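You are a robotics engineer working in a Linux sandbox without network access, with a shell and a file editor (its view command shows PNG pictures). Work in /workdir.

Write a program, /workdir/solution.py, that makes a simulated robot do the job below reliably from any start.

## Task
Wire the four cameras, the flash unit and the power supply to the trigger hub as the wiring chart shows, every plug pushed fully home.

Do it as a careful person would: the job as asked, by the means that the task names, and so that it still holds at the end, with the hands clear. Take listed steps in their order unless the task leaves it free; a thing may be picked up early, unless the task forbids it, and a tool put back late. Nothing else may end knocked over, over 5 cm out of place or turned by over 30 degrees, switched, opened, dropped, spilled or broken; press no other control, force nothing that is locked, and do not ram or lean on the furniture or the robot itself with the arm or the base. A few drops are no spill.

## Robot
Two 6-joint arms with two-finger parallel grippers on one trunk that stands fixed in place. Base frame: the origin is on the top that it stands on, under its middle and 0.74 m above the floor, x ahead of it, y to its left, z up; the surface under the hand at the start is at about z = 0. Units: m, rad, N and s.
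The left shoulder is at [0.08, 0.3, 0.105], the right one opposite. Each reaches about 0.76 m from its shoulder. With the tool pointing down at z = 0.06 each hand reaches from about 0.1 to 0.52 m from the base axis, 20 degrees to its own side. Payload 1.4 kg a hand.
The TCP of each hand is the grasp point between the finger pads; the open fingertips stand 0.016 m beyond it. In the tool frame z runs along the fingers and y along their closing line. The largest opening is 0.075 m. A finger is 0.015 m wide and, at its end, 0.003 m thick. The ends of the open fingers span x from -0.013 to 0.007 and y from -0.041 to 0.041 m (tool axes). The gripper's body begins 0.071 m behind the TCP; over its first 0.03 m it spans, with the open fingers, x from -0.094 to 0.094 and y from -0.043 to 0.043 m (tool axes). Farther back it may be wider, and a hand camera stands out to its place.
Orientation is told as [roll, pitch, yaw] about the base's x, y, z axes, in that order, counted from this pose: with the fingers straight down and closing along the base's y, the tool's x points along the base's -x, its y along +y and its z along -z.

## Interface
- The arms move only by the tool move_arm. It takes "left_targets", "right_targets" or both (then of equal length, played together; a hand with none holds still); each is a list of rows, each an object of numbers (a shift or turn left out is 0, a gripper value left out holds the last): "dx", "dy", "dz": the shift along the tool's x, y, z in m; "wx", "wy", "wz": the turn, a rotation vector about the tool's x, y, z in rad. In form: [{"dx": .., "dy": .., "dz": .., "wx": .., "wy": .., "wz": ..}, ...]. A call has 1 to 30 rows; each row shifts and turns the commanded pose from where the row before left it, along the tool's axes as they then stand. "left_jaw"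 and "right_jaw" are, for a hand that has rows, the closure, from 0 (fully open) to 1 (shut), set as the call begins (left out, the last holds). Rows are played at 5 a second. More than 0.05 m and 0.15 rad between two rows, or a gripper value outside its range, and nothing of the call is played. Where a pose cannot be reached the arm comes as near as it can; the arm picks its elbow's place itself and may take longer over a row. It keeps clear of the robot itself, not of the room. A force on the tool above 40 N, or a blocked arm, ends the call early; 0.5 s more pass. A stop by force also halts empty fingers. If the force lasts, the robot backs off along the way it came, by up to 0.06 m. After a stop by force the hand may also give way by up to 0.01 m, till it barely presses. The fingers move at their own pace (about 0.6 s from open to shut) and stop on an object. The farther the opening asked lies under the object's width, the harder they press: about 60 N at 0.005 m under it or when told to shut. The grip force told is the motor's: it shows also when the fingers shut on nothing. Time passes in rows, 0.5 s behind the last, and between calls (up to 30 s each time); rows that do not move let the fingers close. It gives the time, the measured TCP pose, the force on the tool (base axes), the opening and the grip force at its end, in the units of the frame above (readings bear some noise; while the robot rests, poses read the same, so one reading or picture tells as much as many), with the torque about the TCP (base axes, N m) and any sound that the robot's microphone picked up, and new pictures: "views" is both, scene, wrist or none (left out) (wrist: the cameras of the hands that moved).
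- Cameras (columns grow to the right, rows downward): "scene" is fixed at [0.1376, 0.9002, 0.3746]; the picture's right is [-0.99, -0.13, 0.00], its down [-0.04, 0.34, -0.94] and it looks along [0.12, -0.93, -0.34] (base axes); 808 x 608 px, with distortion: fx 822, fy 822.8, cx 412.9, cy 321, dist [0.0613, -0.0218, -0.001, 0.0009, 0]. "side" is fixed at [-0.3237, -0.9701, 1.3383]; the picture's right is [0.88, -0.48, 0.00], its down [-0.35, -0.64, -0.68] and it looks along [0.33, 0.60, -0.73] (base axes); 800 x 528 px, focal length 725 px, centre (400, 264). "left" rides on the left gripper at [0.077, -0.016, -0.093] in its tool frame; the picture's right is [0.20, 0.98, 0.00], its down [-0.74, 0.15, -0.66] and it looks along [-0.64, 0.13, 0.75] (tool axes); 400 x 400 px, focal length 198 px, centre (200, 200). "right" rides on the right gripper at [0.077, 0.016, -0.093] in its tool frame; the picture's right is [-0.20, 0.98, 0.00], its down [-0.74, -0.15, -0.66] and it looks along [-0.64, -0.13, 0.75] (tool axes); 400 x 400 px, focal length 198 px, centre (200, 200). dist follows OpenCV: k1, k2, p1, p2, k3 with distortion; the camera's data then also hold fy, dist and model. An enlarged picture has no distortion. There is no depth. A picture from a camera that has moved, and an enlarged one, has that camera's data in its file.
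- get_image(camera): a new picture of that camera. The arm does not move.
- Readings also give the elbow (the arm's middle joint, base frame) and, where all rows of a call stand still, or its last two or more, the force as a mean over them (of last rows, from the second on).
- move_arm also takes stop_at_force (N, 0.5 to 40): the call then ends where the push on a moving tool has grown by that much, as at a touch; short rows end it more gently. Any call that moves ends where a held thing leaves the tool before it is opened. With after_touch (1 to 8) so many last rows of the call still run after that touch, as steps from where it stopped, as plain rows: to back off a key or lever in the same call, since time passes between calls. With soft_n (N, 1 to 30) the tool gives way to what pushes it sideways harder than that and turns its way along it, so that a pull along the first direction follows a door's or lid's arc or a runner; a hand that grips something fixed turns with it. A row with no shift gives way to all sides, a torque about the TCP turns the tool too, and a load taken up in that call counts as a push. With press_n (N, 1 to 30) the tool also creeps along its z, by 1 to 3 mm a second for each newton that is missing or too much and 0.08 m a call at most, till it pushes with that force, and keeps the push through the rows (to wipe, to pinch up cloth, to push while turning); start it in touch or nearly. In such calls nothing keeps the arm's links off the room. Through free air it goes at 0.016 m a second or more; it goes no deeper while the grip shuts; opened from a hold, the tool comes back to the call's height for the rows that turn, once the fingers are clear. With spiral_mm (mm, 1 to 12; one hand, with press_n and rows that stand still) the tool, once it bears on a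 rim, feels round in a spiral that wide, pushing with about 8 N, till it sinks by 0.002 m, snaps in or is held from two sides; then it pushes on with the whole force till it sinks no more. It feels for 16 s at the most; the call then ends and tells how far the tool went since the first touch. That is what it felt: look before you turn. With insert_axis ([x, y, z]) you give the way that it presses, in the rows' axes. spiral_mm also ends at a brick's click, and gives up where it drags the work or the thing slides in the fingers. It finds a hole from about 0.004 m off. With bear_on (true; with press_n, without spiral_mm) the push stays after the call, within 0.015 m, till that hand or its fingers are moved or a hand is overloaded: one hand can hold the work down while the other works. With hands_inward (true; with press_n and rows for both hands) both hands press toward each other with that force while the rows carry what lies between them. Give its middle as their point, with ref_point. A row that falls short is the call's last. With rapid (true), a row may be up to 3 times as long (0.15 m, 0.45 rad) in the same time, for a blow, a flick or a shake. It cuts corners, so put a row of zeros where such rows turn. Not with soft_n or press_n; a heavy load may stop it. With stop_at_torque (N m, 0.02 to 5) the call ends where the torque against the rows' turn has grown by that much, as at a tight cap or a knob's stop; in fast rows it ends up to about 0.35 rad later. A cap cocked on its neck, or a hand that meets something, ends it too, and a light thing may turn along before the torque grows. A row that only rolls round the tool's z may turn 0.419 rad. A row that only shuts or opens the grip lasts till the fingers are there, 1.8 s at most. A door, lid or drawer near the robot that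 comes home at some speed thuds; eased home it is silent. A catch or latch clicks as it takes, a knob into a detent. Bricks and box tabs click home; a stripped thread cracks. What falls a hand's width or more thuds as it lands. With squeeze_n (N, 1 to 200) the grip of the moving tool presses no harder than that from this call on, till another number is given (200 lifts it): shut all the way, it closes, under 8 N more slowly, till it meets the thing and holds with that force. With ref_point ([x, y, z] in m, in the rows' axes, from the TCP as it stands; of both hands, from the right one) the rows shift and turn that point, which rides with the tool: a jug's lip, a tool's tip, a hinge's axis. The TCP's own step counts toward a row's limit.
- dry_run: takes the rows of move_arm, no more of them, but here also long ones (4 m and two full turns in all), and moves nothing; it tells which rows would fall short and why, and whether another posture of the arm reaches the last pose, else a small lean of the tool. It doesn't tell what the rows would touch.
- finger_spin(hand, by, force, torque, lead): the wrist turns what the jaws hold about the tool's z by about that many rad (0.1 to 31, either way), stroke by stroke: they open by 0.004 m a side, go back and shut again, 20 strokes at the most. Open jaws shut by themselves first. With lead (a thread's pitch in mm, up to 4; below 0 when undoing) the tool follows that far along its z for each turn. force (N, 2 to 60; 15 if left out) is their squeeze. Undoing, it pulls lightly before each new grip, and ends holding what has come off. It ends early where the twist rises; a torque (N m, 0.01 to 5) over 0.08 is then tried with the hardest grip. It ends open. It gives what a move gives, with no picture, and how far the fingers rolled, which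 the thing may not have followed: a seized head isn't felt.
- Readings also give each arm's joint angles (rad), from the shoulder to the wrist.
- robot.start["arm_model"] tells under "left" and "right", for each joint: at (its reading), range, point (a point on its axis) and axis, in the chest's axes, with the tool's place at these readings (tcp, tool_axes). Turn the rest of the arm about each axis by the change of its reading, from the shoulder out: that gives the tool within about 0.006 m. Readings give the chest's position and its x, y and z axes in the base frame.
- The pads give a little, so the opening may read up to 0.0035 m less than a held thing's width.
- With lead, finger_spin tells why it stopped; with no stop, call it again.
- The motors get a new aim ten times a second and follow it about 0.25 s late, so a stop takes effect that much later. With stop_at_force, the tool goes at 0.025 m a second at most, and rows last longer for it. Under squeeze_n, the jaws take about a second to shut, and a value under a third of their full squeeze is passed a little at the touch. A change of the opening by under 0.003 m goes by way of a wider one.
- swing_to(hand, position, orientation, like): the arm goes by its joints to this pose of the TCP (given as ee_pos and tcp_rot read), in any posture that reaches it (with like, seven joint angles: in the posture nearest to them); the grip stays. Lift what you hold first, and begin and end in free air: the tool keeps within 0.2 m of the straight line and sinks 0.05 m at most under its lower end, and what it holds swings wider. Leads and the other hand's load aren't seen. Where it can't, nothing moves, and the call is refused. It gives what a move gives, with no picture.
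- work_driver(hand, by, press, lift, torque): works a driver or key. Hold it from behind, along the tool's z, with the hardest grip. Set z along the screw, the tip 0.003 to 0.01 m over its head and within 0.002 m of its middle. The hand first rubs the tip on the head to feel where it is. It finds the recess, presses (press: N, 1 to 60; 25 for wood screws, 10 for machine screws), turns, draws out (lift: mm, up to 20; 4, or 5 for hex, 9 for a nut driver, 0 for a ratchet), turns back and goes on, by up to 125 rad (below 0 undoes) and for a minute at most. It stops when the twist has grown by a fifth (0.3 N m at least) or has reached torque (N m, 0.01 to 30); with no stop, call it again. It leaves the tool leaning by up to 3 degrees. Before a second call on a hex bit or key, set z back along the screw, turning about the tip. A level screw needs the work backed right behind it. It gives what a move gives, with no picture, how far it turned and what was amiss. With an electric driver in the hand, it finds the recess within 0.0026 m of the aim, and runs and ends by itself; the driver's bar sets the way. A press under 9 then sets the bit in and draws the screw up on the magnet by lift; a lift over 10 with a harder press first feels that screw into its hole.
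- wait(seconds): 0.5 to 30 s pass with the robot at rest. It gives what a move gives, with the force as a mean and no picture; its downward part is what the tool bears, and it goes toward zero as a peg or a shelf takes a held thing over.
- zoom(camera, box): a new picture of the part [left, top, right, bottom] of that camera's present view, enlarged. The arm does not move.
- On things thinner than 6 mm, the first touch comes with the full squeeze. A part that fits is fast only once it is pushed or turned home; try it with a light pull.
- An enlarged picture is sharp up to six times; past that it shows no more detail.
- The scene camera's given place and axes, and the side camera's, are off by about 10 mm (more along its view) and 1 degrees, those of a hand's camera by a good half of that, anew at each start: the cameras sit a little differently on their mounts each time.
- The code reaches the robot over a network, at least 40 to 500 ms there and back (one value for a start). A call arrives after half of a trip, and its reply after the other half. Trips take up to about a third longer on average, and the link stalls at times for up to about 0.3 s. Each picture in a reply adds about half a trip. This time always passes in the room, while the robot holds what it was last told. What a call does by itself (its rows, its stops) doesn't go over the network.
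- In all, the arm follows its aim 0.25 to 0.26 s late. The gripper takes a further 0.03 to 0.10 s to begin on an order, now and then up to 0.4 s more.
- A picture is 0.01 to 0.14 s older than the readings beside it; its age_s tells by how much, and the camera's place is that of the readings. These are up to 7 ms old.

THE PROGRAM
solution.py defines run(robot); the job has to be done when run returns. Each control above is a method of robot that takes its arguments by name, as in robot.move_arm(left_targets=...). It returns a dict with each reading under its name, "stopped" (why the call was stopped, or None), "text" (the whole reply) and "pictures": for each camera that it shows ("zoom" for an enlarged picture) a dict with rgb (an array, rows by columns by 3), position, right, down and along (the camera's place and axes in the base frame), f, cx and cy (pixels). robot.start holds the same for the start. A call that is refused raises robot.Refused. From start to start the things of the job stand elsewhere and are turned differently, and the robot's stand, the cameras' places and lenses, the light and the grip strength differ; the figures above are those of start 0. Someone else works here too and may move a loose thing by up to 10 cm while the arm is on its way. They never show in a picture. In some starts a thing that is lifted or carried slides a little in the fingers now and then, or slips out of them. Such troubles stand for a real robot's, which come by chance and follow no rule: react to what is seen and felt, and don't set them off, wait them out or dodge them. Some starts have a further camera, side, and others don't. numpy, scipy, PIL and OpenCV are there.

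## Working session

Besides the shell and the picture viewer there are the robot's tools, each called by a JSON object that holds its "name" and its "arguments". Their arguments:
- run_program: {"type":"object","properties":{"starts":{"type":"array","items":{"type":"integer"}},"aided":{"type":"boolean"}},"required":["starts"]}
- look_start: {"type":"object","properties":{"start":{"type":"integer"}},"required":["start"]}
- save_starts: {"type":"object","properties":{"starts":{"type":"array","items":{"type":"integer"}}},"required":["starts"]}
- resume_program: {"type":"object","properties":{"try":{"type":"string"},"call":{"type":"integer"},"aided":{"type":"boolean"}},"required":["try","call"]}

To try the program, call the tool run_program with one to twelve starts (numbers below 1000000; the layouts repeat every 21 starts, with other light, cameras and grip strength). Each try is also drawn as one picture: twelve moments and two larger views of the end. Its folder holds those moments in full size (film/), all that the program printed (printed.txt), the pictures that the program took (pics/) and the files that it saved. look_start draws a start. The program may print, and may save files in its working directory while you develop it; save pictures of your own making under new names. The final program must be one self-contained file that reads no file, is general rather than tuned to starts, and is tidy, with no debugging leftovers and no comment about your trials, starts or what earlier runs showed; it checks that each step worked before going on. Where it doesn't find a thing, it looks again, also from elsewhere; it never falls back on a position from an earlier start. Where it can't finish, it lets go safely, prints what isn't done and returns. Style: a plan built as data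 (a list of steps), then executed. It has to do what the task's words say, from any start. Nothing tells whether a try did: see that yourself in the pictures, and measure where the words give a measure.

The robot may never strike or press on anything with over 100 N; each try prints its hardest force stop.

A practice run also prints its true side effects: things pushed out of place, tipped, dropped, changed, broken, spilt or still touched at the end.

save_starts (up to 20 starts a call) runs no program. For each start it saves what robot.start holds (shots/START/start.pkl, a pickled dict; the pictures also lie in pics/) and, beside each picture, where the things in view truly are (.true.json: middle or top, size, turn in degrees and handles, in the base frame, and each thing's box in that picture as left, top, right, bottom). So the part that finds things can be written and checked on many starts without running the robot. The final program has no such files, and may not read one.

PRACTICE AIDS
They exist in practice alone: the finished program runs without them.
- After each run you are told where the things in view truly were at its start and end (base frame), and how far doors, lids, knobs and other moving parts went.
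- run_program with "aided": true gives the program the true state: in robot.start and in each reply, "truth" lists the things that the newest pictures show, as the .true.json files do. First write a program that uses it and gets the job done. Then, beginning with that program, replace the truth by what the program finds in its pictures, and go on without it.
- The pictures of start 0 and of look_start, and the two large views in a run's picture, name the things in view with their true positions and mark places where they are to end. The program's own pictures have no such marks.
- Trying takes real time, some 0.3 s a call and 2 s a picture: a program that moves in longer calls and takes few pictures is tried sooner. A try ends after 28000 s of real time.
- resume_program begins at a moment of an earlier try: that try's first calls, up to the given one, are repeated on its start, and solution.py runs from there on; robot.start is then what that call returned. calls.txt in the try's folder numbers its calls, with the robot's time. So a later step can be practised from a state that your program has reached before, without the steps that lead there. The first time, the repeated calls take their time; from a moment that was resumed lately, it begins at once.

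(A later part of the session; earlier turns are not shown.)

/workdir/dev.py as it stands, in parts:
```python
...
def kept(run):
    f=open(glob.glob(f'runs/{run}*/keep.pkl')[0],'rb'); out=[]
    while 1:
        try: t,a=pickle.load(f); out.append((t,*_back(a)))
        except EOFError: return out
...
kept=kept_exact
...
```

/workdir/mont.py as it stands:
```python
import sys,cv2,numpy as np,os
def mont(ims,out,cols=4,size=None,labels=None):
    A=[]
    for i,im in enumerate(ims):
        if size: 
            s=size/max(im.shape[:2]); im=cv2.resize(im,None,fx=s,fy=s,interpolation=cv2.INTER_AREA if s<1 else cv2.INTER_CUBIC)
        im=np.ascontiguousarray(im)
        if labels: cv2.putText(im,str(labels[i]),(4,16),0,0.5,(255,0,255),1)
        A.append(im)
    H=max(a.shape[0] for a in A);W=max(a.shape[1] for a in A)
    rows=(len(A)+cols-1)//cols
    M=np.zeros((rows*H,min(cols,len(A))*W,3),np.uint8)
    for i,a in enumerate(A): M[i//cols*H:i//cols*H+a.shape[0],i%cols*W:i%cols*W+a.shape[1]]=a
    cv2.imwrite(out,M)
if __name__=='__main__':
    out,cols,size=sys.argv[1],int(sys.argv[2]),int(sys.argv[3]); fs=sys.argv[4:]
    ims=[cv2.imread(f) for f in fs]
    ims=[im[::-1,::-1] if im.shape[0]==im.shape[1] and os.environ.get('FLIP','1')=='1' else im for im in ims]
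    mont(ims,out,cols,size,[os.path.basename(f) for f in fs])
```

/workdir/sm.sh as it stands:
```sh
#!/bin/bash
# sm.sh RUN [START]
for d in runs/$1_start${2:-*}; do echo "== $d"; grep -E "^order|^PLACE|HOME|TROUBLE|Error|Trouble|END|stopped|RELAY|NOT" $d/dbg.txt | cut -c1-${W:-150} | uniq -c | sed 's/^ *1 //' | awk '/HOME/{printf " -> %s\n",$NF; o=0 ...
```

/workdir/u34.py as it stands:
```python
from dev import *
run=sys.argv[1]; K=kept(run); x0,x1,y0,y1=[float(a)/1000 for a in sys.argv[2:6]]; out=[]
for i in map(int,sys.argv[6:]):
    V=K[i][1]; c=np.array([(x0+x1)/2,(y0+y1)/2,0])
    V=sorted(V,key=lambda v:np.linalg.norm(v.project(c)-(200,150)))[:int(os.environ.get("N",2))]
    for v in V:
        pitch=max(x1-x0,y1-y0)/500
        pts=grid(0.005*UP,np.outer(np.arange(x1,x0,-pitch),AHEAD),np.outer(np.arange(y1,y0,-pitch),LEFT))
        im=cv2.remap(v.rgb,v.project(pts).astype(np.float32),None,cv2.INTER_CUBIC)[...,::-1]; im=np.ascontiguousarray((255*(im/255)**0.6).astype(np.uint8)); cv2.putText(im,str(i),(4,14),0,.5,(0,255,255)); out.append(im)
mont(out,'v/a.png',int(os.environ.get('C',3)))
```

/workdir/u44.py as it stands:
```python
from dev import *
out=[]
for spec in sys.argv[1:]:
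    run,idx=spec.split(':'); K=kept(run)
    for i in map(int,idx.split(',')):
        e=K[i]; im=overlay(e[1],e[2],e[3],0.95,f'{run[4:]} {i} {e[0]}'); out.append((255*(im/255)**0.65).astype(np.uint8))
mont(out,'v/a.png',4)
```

View /workdir/runs/036_start133/film.png

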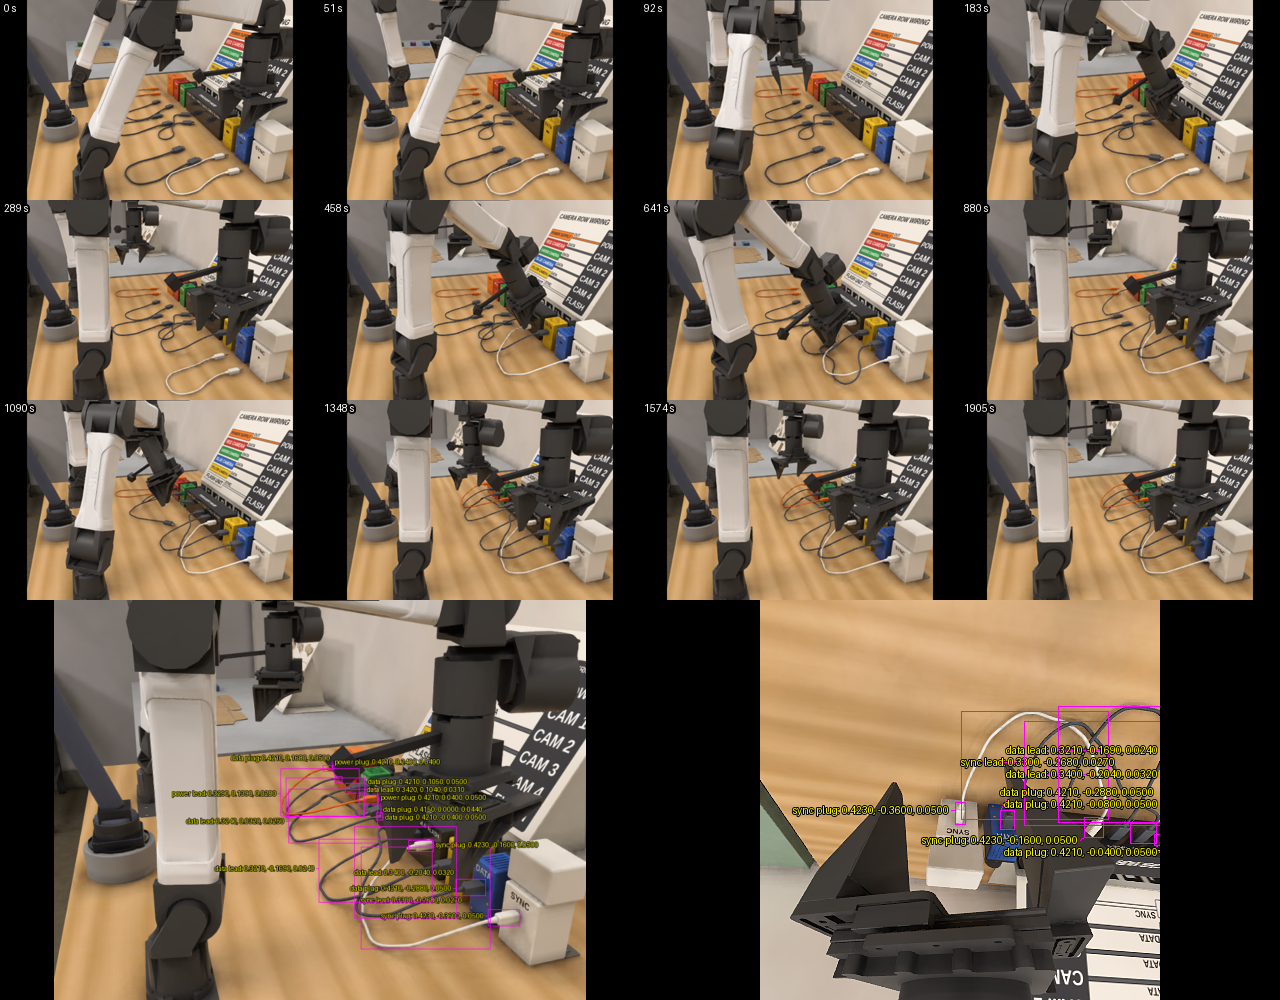

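```bash
cd /workdir && grep -n "come out" -B14 runs/036_start133/dbg.txt | cut -c1-170; grep -n "come out" -B22 runs/036_start109/dbg.txt | cut -c1-170; python - <<'E'
from dev import *
for r in ('036_start133','036_start109'):
    K=kept(r); print(r,[(i,round(e[3][1,3]*1000)) for i,e in enumerate(K) if e[0]=='seat'],[i for i,e in enumerate(K) if e[0]=='lost'][:3])
E
```

```text
273-   held [-0.3  0.1  0.5] [-0.  -0.8  0. ] [0.81, 0.71, 0.79, 0.78, 0.67, 0.39, 0.67]
274-   held [-0.  0. -0.] [ 0.  -0.1 -0. ] [0.84, 0.77, 0.83, 0.84, 0.62, 0.45, 0.7]
275-   socket [ 0.  -0.2 -0.3] 0.83 1.0
276-  try 0 0 0 depth 1.8
277-   line up [ 0.3 -0.3 -1.4]
278-   line up [ 0.8 -0.4 -0.3]
279-   touch [1.6 0.3 0.4] [-4.8 -0.5 -0.2] False
280-     F 5 [  3.9 300.3  49.8] [-5.2  0.2 -1.5] False
281-     F 13 [  6.4 300.6  49.9] [-1.2 -0.2 -1.3] False
282-     F 18 [ 10.3 299.6  50.3] [ 4.   0.3 -2. ] True
283-  HOME the supply's OUT after 1
284-   seat [  0.5 299.6  49.4] [-0.2  0.9  0. ] [ 0.1 -0.   0.1] 0.0 0.88
285-   seat [-0.4 60.9 50.4] [-1.5  2.7 -0. ] [-0.  -0.4 -0. ] 0.94 0.35
286-      lag 3.4 False [ 0.  -1.6  0.5]
287:TROUBLE the plug has come out of CAM 1
288-   hover [2.7 0.1 1.6] [-1.5  0.5 -3.5] z 7.6 [0.89, 0.9]
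289-   down [ 1.  -0.1 -0.2] z 7.6 0.81 [-1.   0.4 -0.5] [-0.6  0.3  0.3]
290-   closed 11.0 [-1.6  0.   0.2]
291-   held [-0.5 -0.1  0.1] [ 0.1 -0.  -0. ] [0.87, 0.73, 0.88, 0.85, 0.56, 0.38, 0.65]
292-   held [-0.2 -0.1 -0.1] [0.  1.1 0. ] [0.64, 0.52, 0.62, 0.61, 0.32, 0.35, 0.57]
293-   held [-0.  0. -0.] [ 0.  -0.4 -0.1] [0.75, 0.66, 0.75, 0.35, 0.34, 0.39, 0.65]
294-   socket [0.  1.8 0.5] 0.62 0.83
295-  try 0 0 0 depth 0.0
296-   line up [-0.3 -0.1 -1.6]
297-   line up [0.7 0.1 0.8]
298-   touch [ 4.6 -0.2  0.3] [-3.5 -1.1 -0.4] False
299-     F 5 [   5.1 -298.9   51.3] [-2.9  0.2 -1.4] False
300-     F 13 [   9.4 -299.4   51. ] [3.2 3.7 1.2] False
301-     F 18 [  10.6 -299.1   51.1] [-3.4 -0.8 -4.3] False
302-     F 22 [  12.9 -299.3   51.3] [-7.3 -2.7 -7.5] False
303-     F 26 [  14.3 -297.6   51.9] [ 5.3  2.5 -3.2] True
304-  HOME the flash's SYNC after 1
305-   seat [  -0.2 -298.    50.4] [ 0.7 -1.6 -0.2] [-0.2  1.1 -0.3] 0.0 0.78
306-      lag 4.6 False [-4.   5.4 -4.3]
307-   seat [  -1.6 -164.6   50.8] [-1.7  1.2  0.1] [-0.7  0.7 -8.4] 0.91 0.88
308-      lag 7.0 False [ 3.2 -6.   3.1]
309-      lag 5.8 False [ 1.  -0.4  2. ]
310:TROUBLE the plug has come out of camera 3 from the left
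036_start133 [(9, -59), (17, -164), (25, -299), (35, -100), (43, -228), (52, -20), (60, 61), (68, 228), (81, 167), (89, 20), (97, 100), (105, 301), (106, 64)] [108, 110, 112]
036_start109 [(9, -60), (24, 21), (33, -165), (43, 61), (51, 228), (59, 165), (67, 300), (96, 102), (104, -227), (112, -20), (120, -99), (128, -300), (129, -163)] [131, 133, 135]
```

```bash
cd /workdir && rm -f v/a.png; python u44.py 036_start133:60,77,78,79,81,89,97,106 036_start109:33,104,112,129; ./sm.sh 036 109 | head -24 | cut -c1-130
```

```text
== runs/036_start109
order 11.84 [('yellow', -24), ('red', 201), ('green', 89), ('power', 254), ('blue', -150), ('flash', -328)]
PLACE data [-61.3 -23.8   5.5] -5 -> CAM 4 left -0.5 1000 -> 1
RELAY data [-36.3 200.    5.5] -10 -> [-57.5 225.    5.5] -4 left -0.5 0.026 0.0 camera 1 from the left
RELAY data [-48.8 133.7   5.5] -10 -> [-57.5 108.7   5.5] -17 left -0.5 0.026 0.0 CAM 1
PLACE data [-73.8  32.5   5.5] 35 -> CAM 2 left -0.5 93 -> 1
PLACE data [-63.8 -93.8   5.5] 10 -> camera 3 from the left left -0.5 34 -> 1
PLACE data [-55.  111.2   5.5] -20 -> CAM 1 left -0.5 91 -> 1
PLACE data [-47.5 221.2   5.5] 5 -> camera 1 from the left left -0.5 161 -> 1
PLACE data [-121.3   88.7    5.5] 40 -> camera 2 from the left left -0.5 7 -> 1
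PLACE power [-100.   252.5    6. ] -35 -> the supply's OUT left -0.5 34 -> 1
PLACE power [-107.5  186.2    6. ] -40 -> POWER left -0.5 25
TROUBLE something is in the fingers' way
PLACE power [-107.5  182.5    6. ] -45 -> POWER left -0.6 27
TROUBLE something is in the fingers' way
PLACE power [-110.   178.7    6. ] -45 -> POWER left -0.5 24
TROUBLE something is in the fingers' way
RELAY power [-110.   173.7    6. ] -45 -> [-82.5 186.2   6. ] -31 left -0.5 0.05 0 POWER
PLACE power [-78.8 185.    6. ] -35 -> POWER left -0.6 23 -> 2
PLACE data [-122.5 -216.3    5.5] 10 -> camera 4 from the left right -0.5 60 -> 1
PLACE data [-120.  -140.     5.5] 35 -> CAM 3 left -0.5 15 -> 1
PLACE sync [ -78.8 -327.5    6. ] 10 -> FLASH right -0.5 103 -> 1
PLACE sync [ -77.5 -340.     6. ] -60 -> the flash's SYNC right -0.5 115 -> 1
TROUBLE the plug has come out of camera 3 from the left
```

View /workdir/v/a.png

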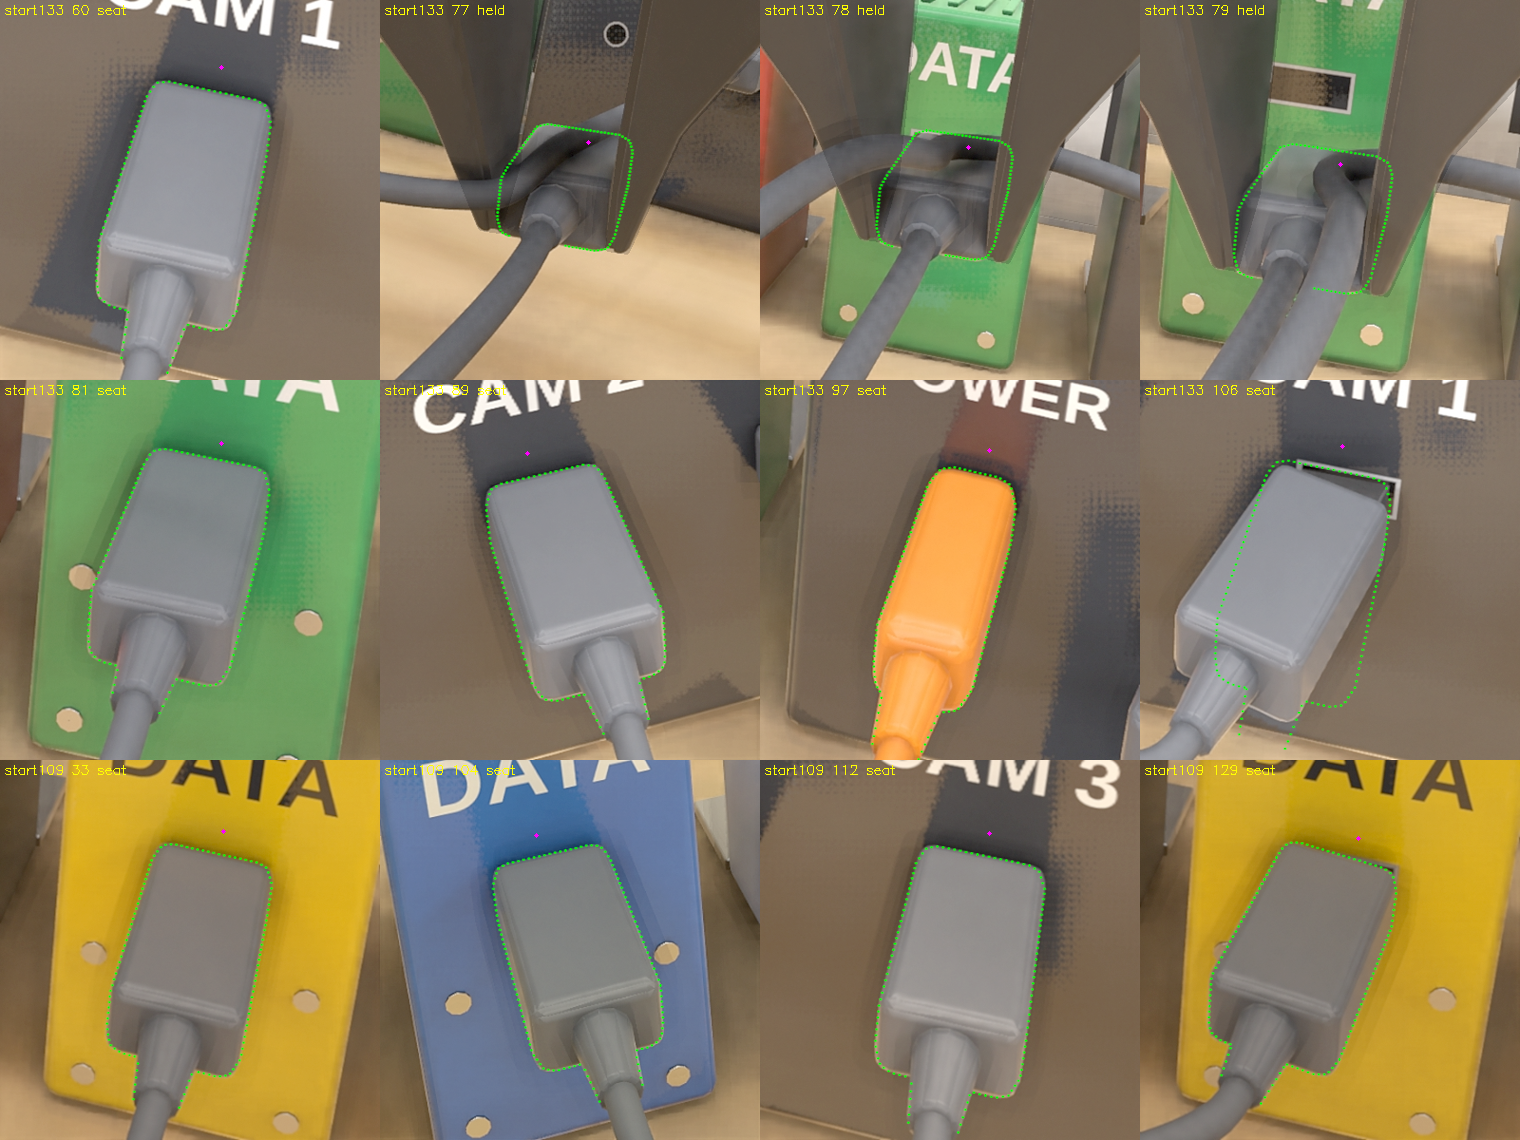

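```bash
cd /workdir && grep -n "table t" runs/036_start109/dbg.txt | awk '{print $2}' | tr -d '[' | head -22 | xargs; grep hooked runs/036_start109/dbg.txt runs/035_start88/dbg.txt runs/033_start67/dbg.txt; ./sm.sh 035 88 | cut -c1-120; rm -f v/a.png; N=1 C=4 python u34.py 036_start109 -260 20 -190 130 2 10 20 25 34 44 60 130
```

```text
2 10 14 17 25 34 44 52 60 68 73 78 83 88 97 105 113 121 130 132 134 136
runs/036_start109/dbg.txt:hooked ['the yellow camera', 'the green camera']
runs/035_start88/dbg.txt:hooked ['the green camera', 'the yellow camera']
runs/033_start67/dbg.txt:hooked ['the green camera', 'the yellow camera']
== runs/035_start88
order 11.61 [('yellow', -24), ('red', 201), ('green', 87), ('power', 254), ('blue', -150), ('flash', -328)]
PLACE data [-60.  -23.8   5.5] -5 -> CAM 4 left -0.5 1000 -> 1
RELAY data [-36.3 200.    5.5] -10 -> [-57.5 225.    5.5] -4 left -0.5 0.026 0.0 camera 1 from the left
RELAY data [-51.3 133.7   5.5] -10 -> [-57.5 108.7   5.5] -17 left -0.5 0.026 0.0 CAM 1
PLACE data [-72.5  33.7   5.5] 40 -> CAM 2 left -0.5 94 -> 1
PLACE data [-62.5 -93.8   5.5] 10 -> camera 3 from the left left -0.5 34 -> 1
PLACE data [-56.3 112.5   5.5] -20 -> CAM 1 left -0.5 93 -> 1
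PLACE data [-47.5 221.2   5.5] 5 -> camera 1 from the left left -0.5 161 -> 1
PLACE data [-121.3   90.     5.5] 45 -> camera 2 from the left left -0.5 8 -> 1
PLACE power [-98.8 252.5   6. ] -30 -> the supply's OUT left -0.5 33 -> 1
PLACE power [-107.5  185.     6. ] -40 -> POWER left -0.5 26 -> 2
PLACE data [-122.5 -216.3    5.5] 10 -> camera 4 from the left right -0.5 60 -> 1
PLACE data [-118.8 -140.     5.5] 35 -> CAM 3 left -0.5 15 -> 5
PLACE sync [ -78.8 -327.5    6. ] 10 -> FLASH right -0.5 103 -> 1
PLACE sync [ -80.  -338.8    6. ] -60 -> the flash's SYNC right -0.5 115 -> 1
END 1636 cpu 91Traceback (most recent call last):
  File "/workdir/u34.py", line 5, in <module>
    V=sorted(V,key=lambda v:np.linalg.norm(v.project(c)-(200,150)))[:int(os.environ.get("N",2))]
      ~~~~~~^^^^^^^^^^^^^^^^^^^^^^^^^^^^^^^^^^^^^^^^^^^^^^^^^^^^^^^
TypeError: 'View' object is not iterable
```

View /workdir/v/a.png

```text
The path /workdir/v/a.png does not exist. Please provide a valid path.
```

```bash
cd /workdir && rm -f v/a.png; N=1 C=4 python u34.py 036_start109 -240 20 -200 150 2 10 25 34 44 60 113 130
```

```text
(no output)
```

View /workdir/v/a.png

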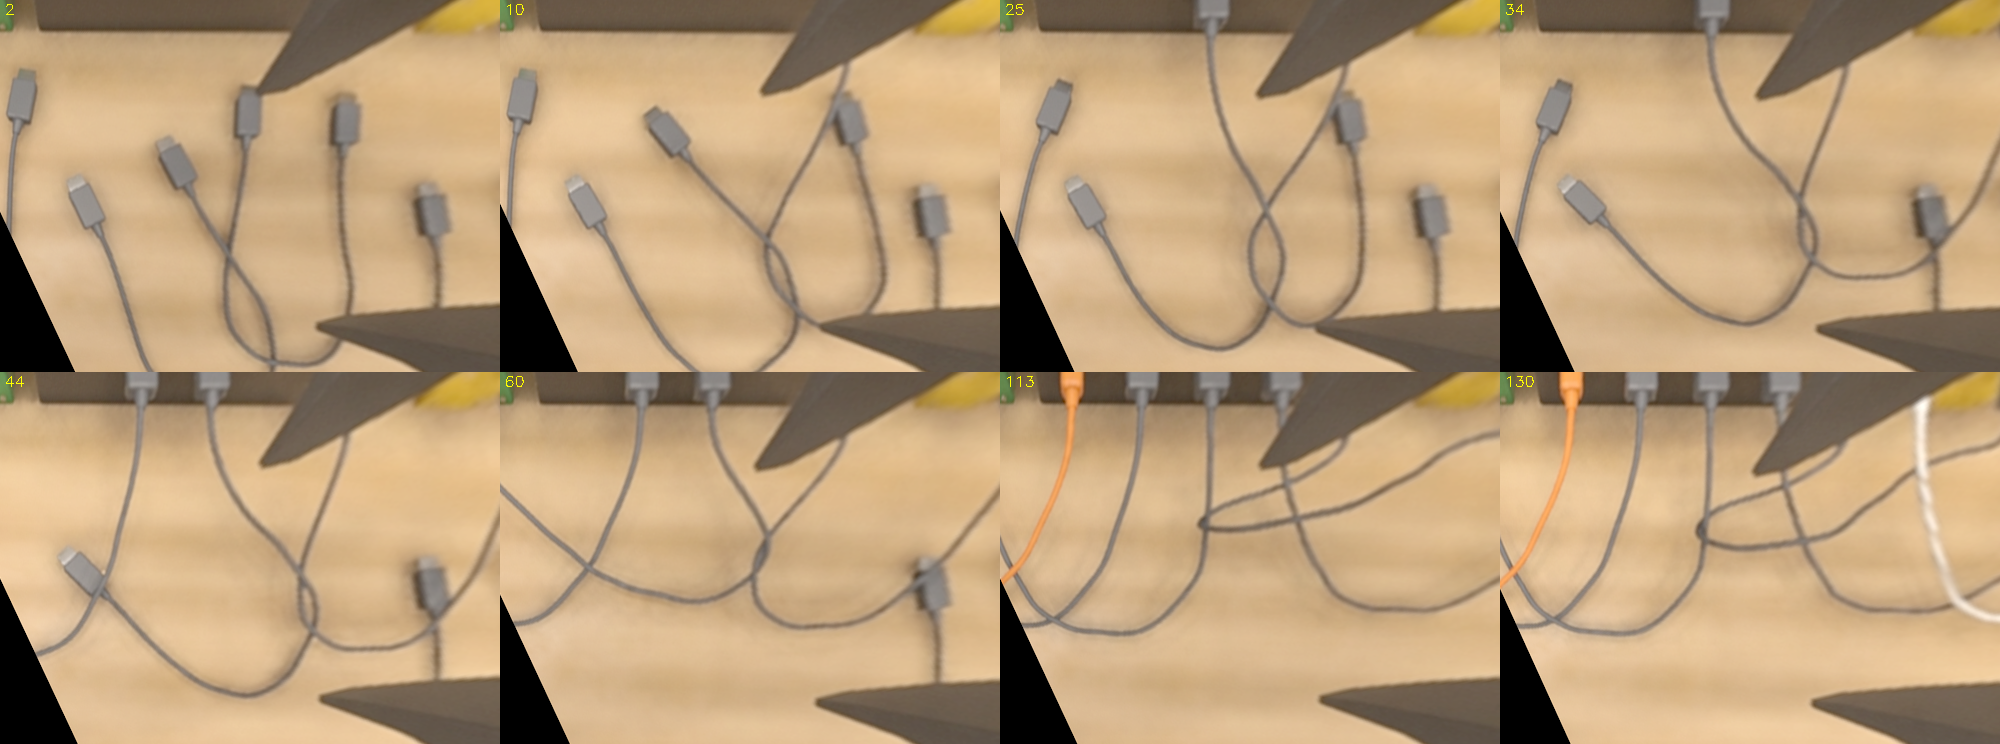

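```bash
cd /workdir && grep -n "PLACE data \[-120.  -140" -A22 runs/036_start109/dbg.txt | cut -c1-150;  python - <<'E'
from dev import *
for r,y in (('035_start88',0),('033_start67',0)):
    K=kept(r); print(r,[(i,e[0],round(e[3][1,3]*1000)) for i,e in enumerate(K) if e[0] in('hover',) and abs(e[3][1,3]+0.135)<0.02])
E
rm -f v/a.png; python u44.py 036_start109:106,107,108,109,110 036_start133:75,76 036_start112:62
```

```text
243:PLACE data [-120.  -140.     5.5] 35 -> CAM 3 left -0.5 15
244-   hover [0.2 5.  1.6] [ 1.2 -1.9  8.1] z 7.1 [0.52, 0.35, 0.52, 0.31]
245-   down [ 1.2 -0.7  1. ] z 7.2 0.77 [ 1.3 -0.5 -0.6] [-0.7 -0.1 -1.1]
246-   closed 16.0 [ 0.5  1.3 -0.2]
247-   held [-0.6  0.2  0.4] [ 0.1  0.2 -0.2] [0.83, 0.75, 0.86, 0.81, 0.76, 0.42, 0.8]
248-   held [-0.6  0.  -0.8] [0.  1.7 0. ] [0.79, 0.7, 0.82, 0.81, 0.64, 0.64, 0.77]
249-   held [-0.5 -0.   0.7] [-0.  -0.8  0. ] [0.79, 0.69, 0.84, 0.71, 0.78, 0.58, 0.64]
250-   socket [ 0.   1.3 -0.2] 0.5 0.7
251-  try 0 0 0 depth 4.7
252-      lag 5.0 True [-1.3  0.1 -1.6]
253-   line up [-4.3 -2.5 -2.2]
254-   line up [ 0.7 -1.4  0.3]
255-   line up [ 1.1 -1.3  1.2]
256-   touch [-1.3  0.2  1.1] [-6.8  2.6 -1.2] False
257-     F 5 [  3.9 -17.8  49.8] [-8.7  0.9 -1.5] False
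258-     F 13 [  5.9 -17.6  50. ] [-4.1  0.4 -1.2] False
259-     F 18 [ 10.5 -17.6  50. ] [-8.2  1.6 -3.7] True
260-  HOME CAM 3 after 1
261-      lag 5.5 False [-3.   2.3 -2.5]
262-   seat [  0.6 -18.3  49.6] [-2.  -2.   0.8] [-0.1 -0.9 -0. ] 0.0 0.91
263-      [113 table t=1440]
264-leads [(-100, -79, -328, 10, 0.92), (-300, -66, -395, 10, 0.91)]
265-PLACE sync [ -78.8 -327.5    6. ] 10 -> FLASH right -0.5 103
035_start88 [(83, 'hover', -130)]
033_start67 [(81, 'hover', -130)]
```

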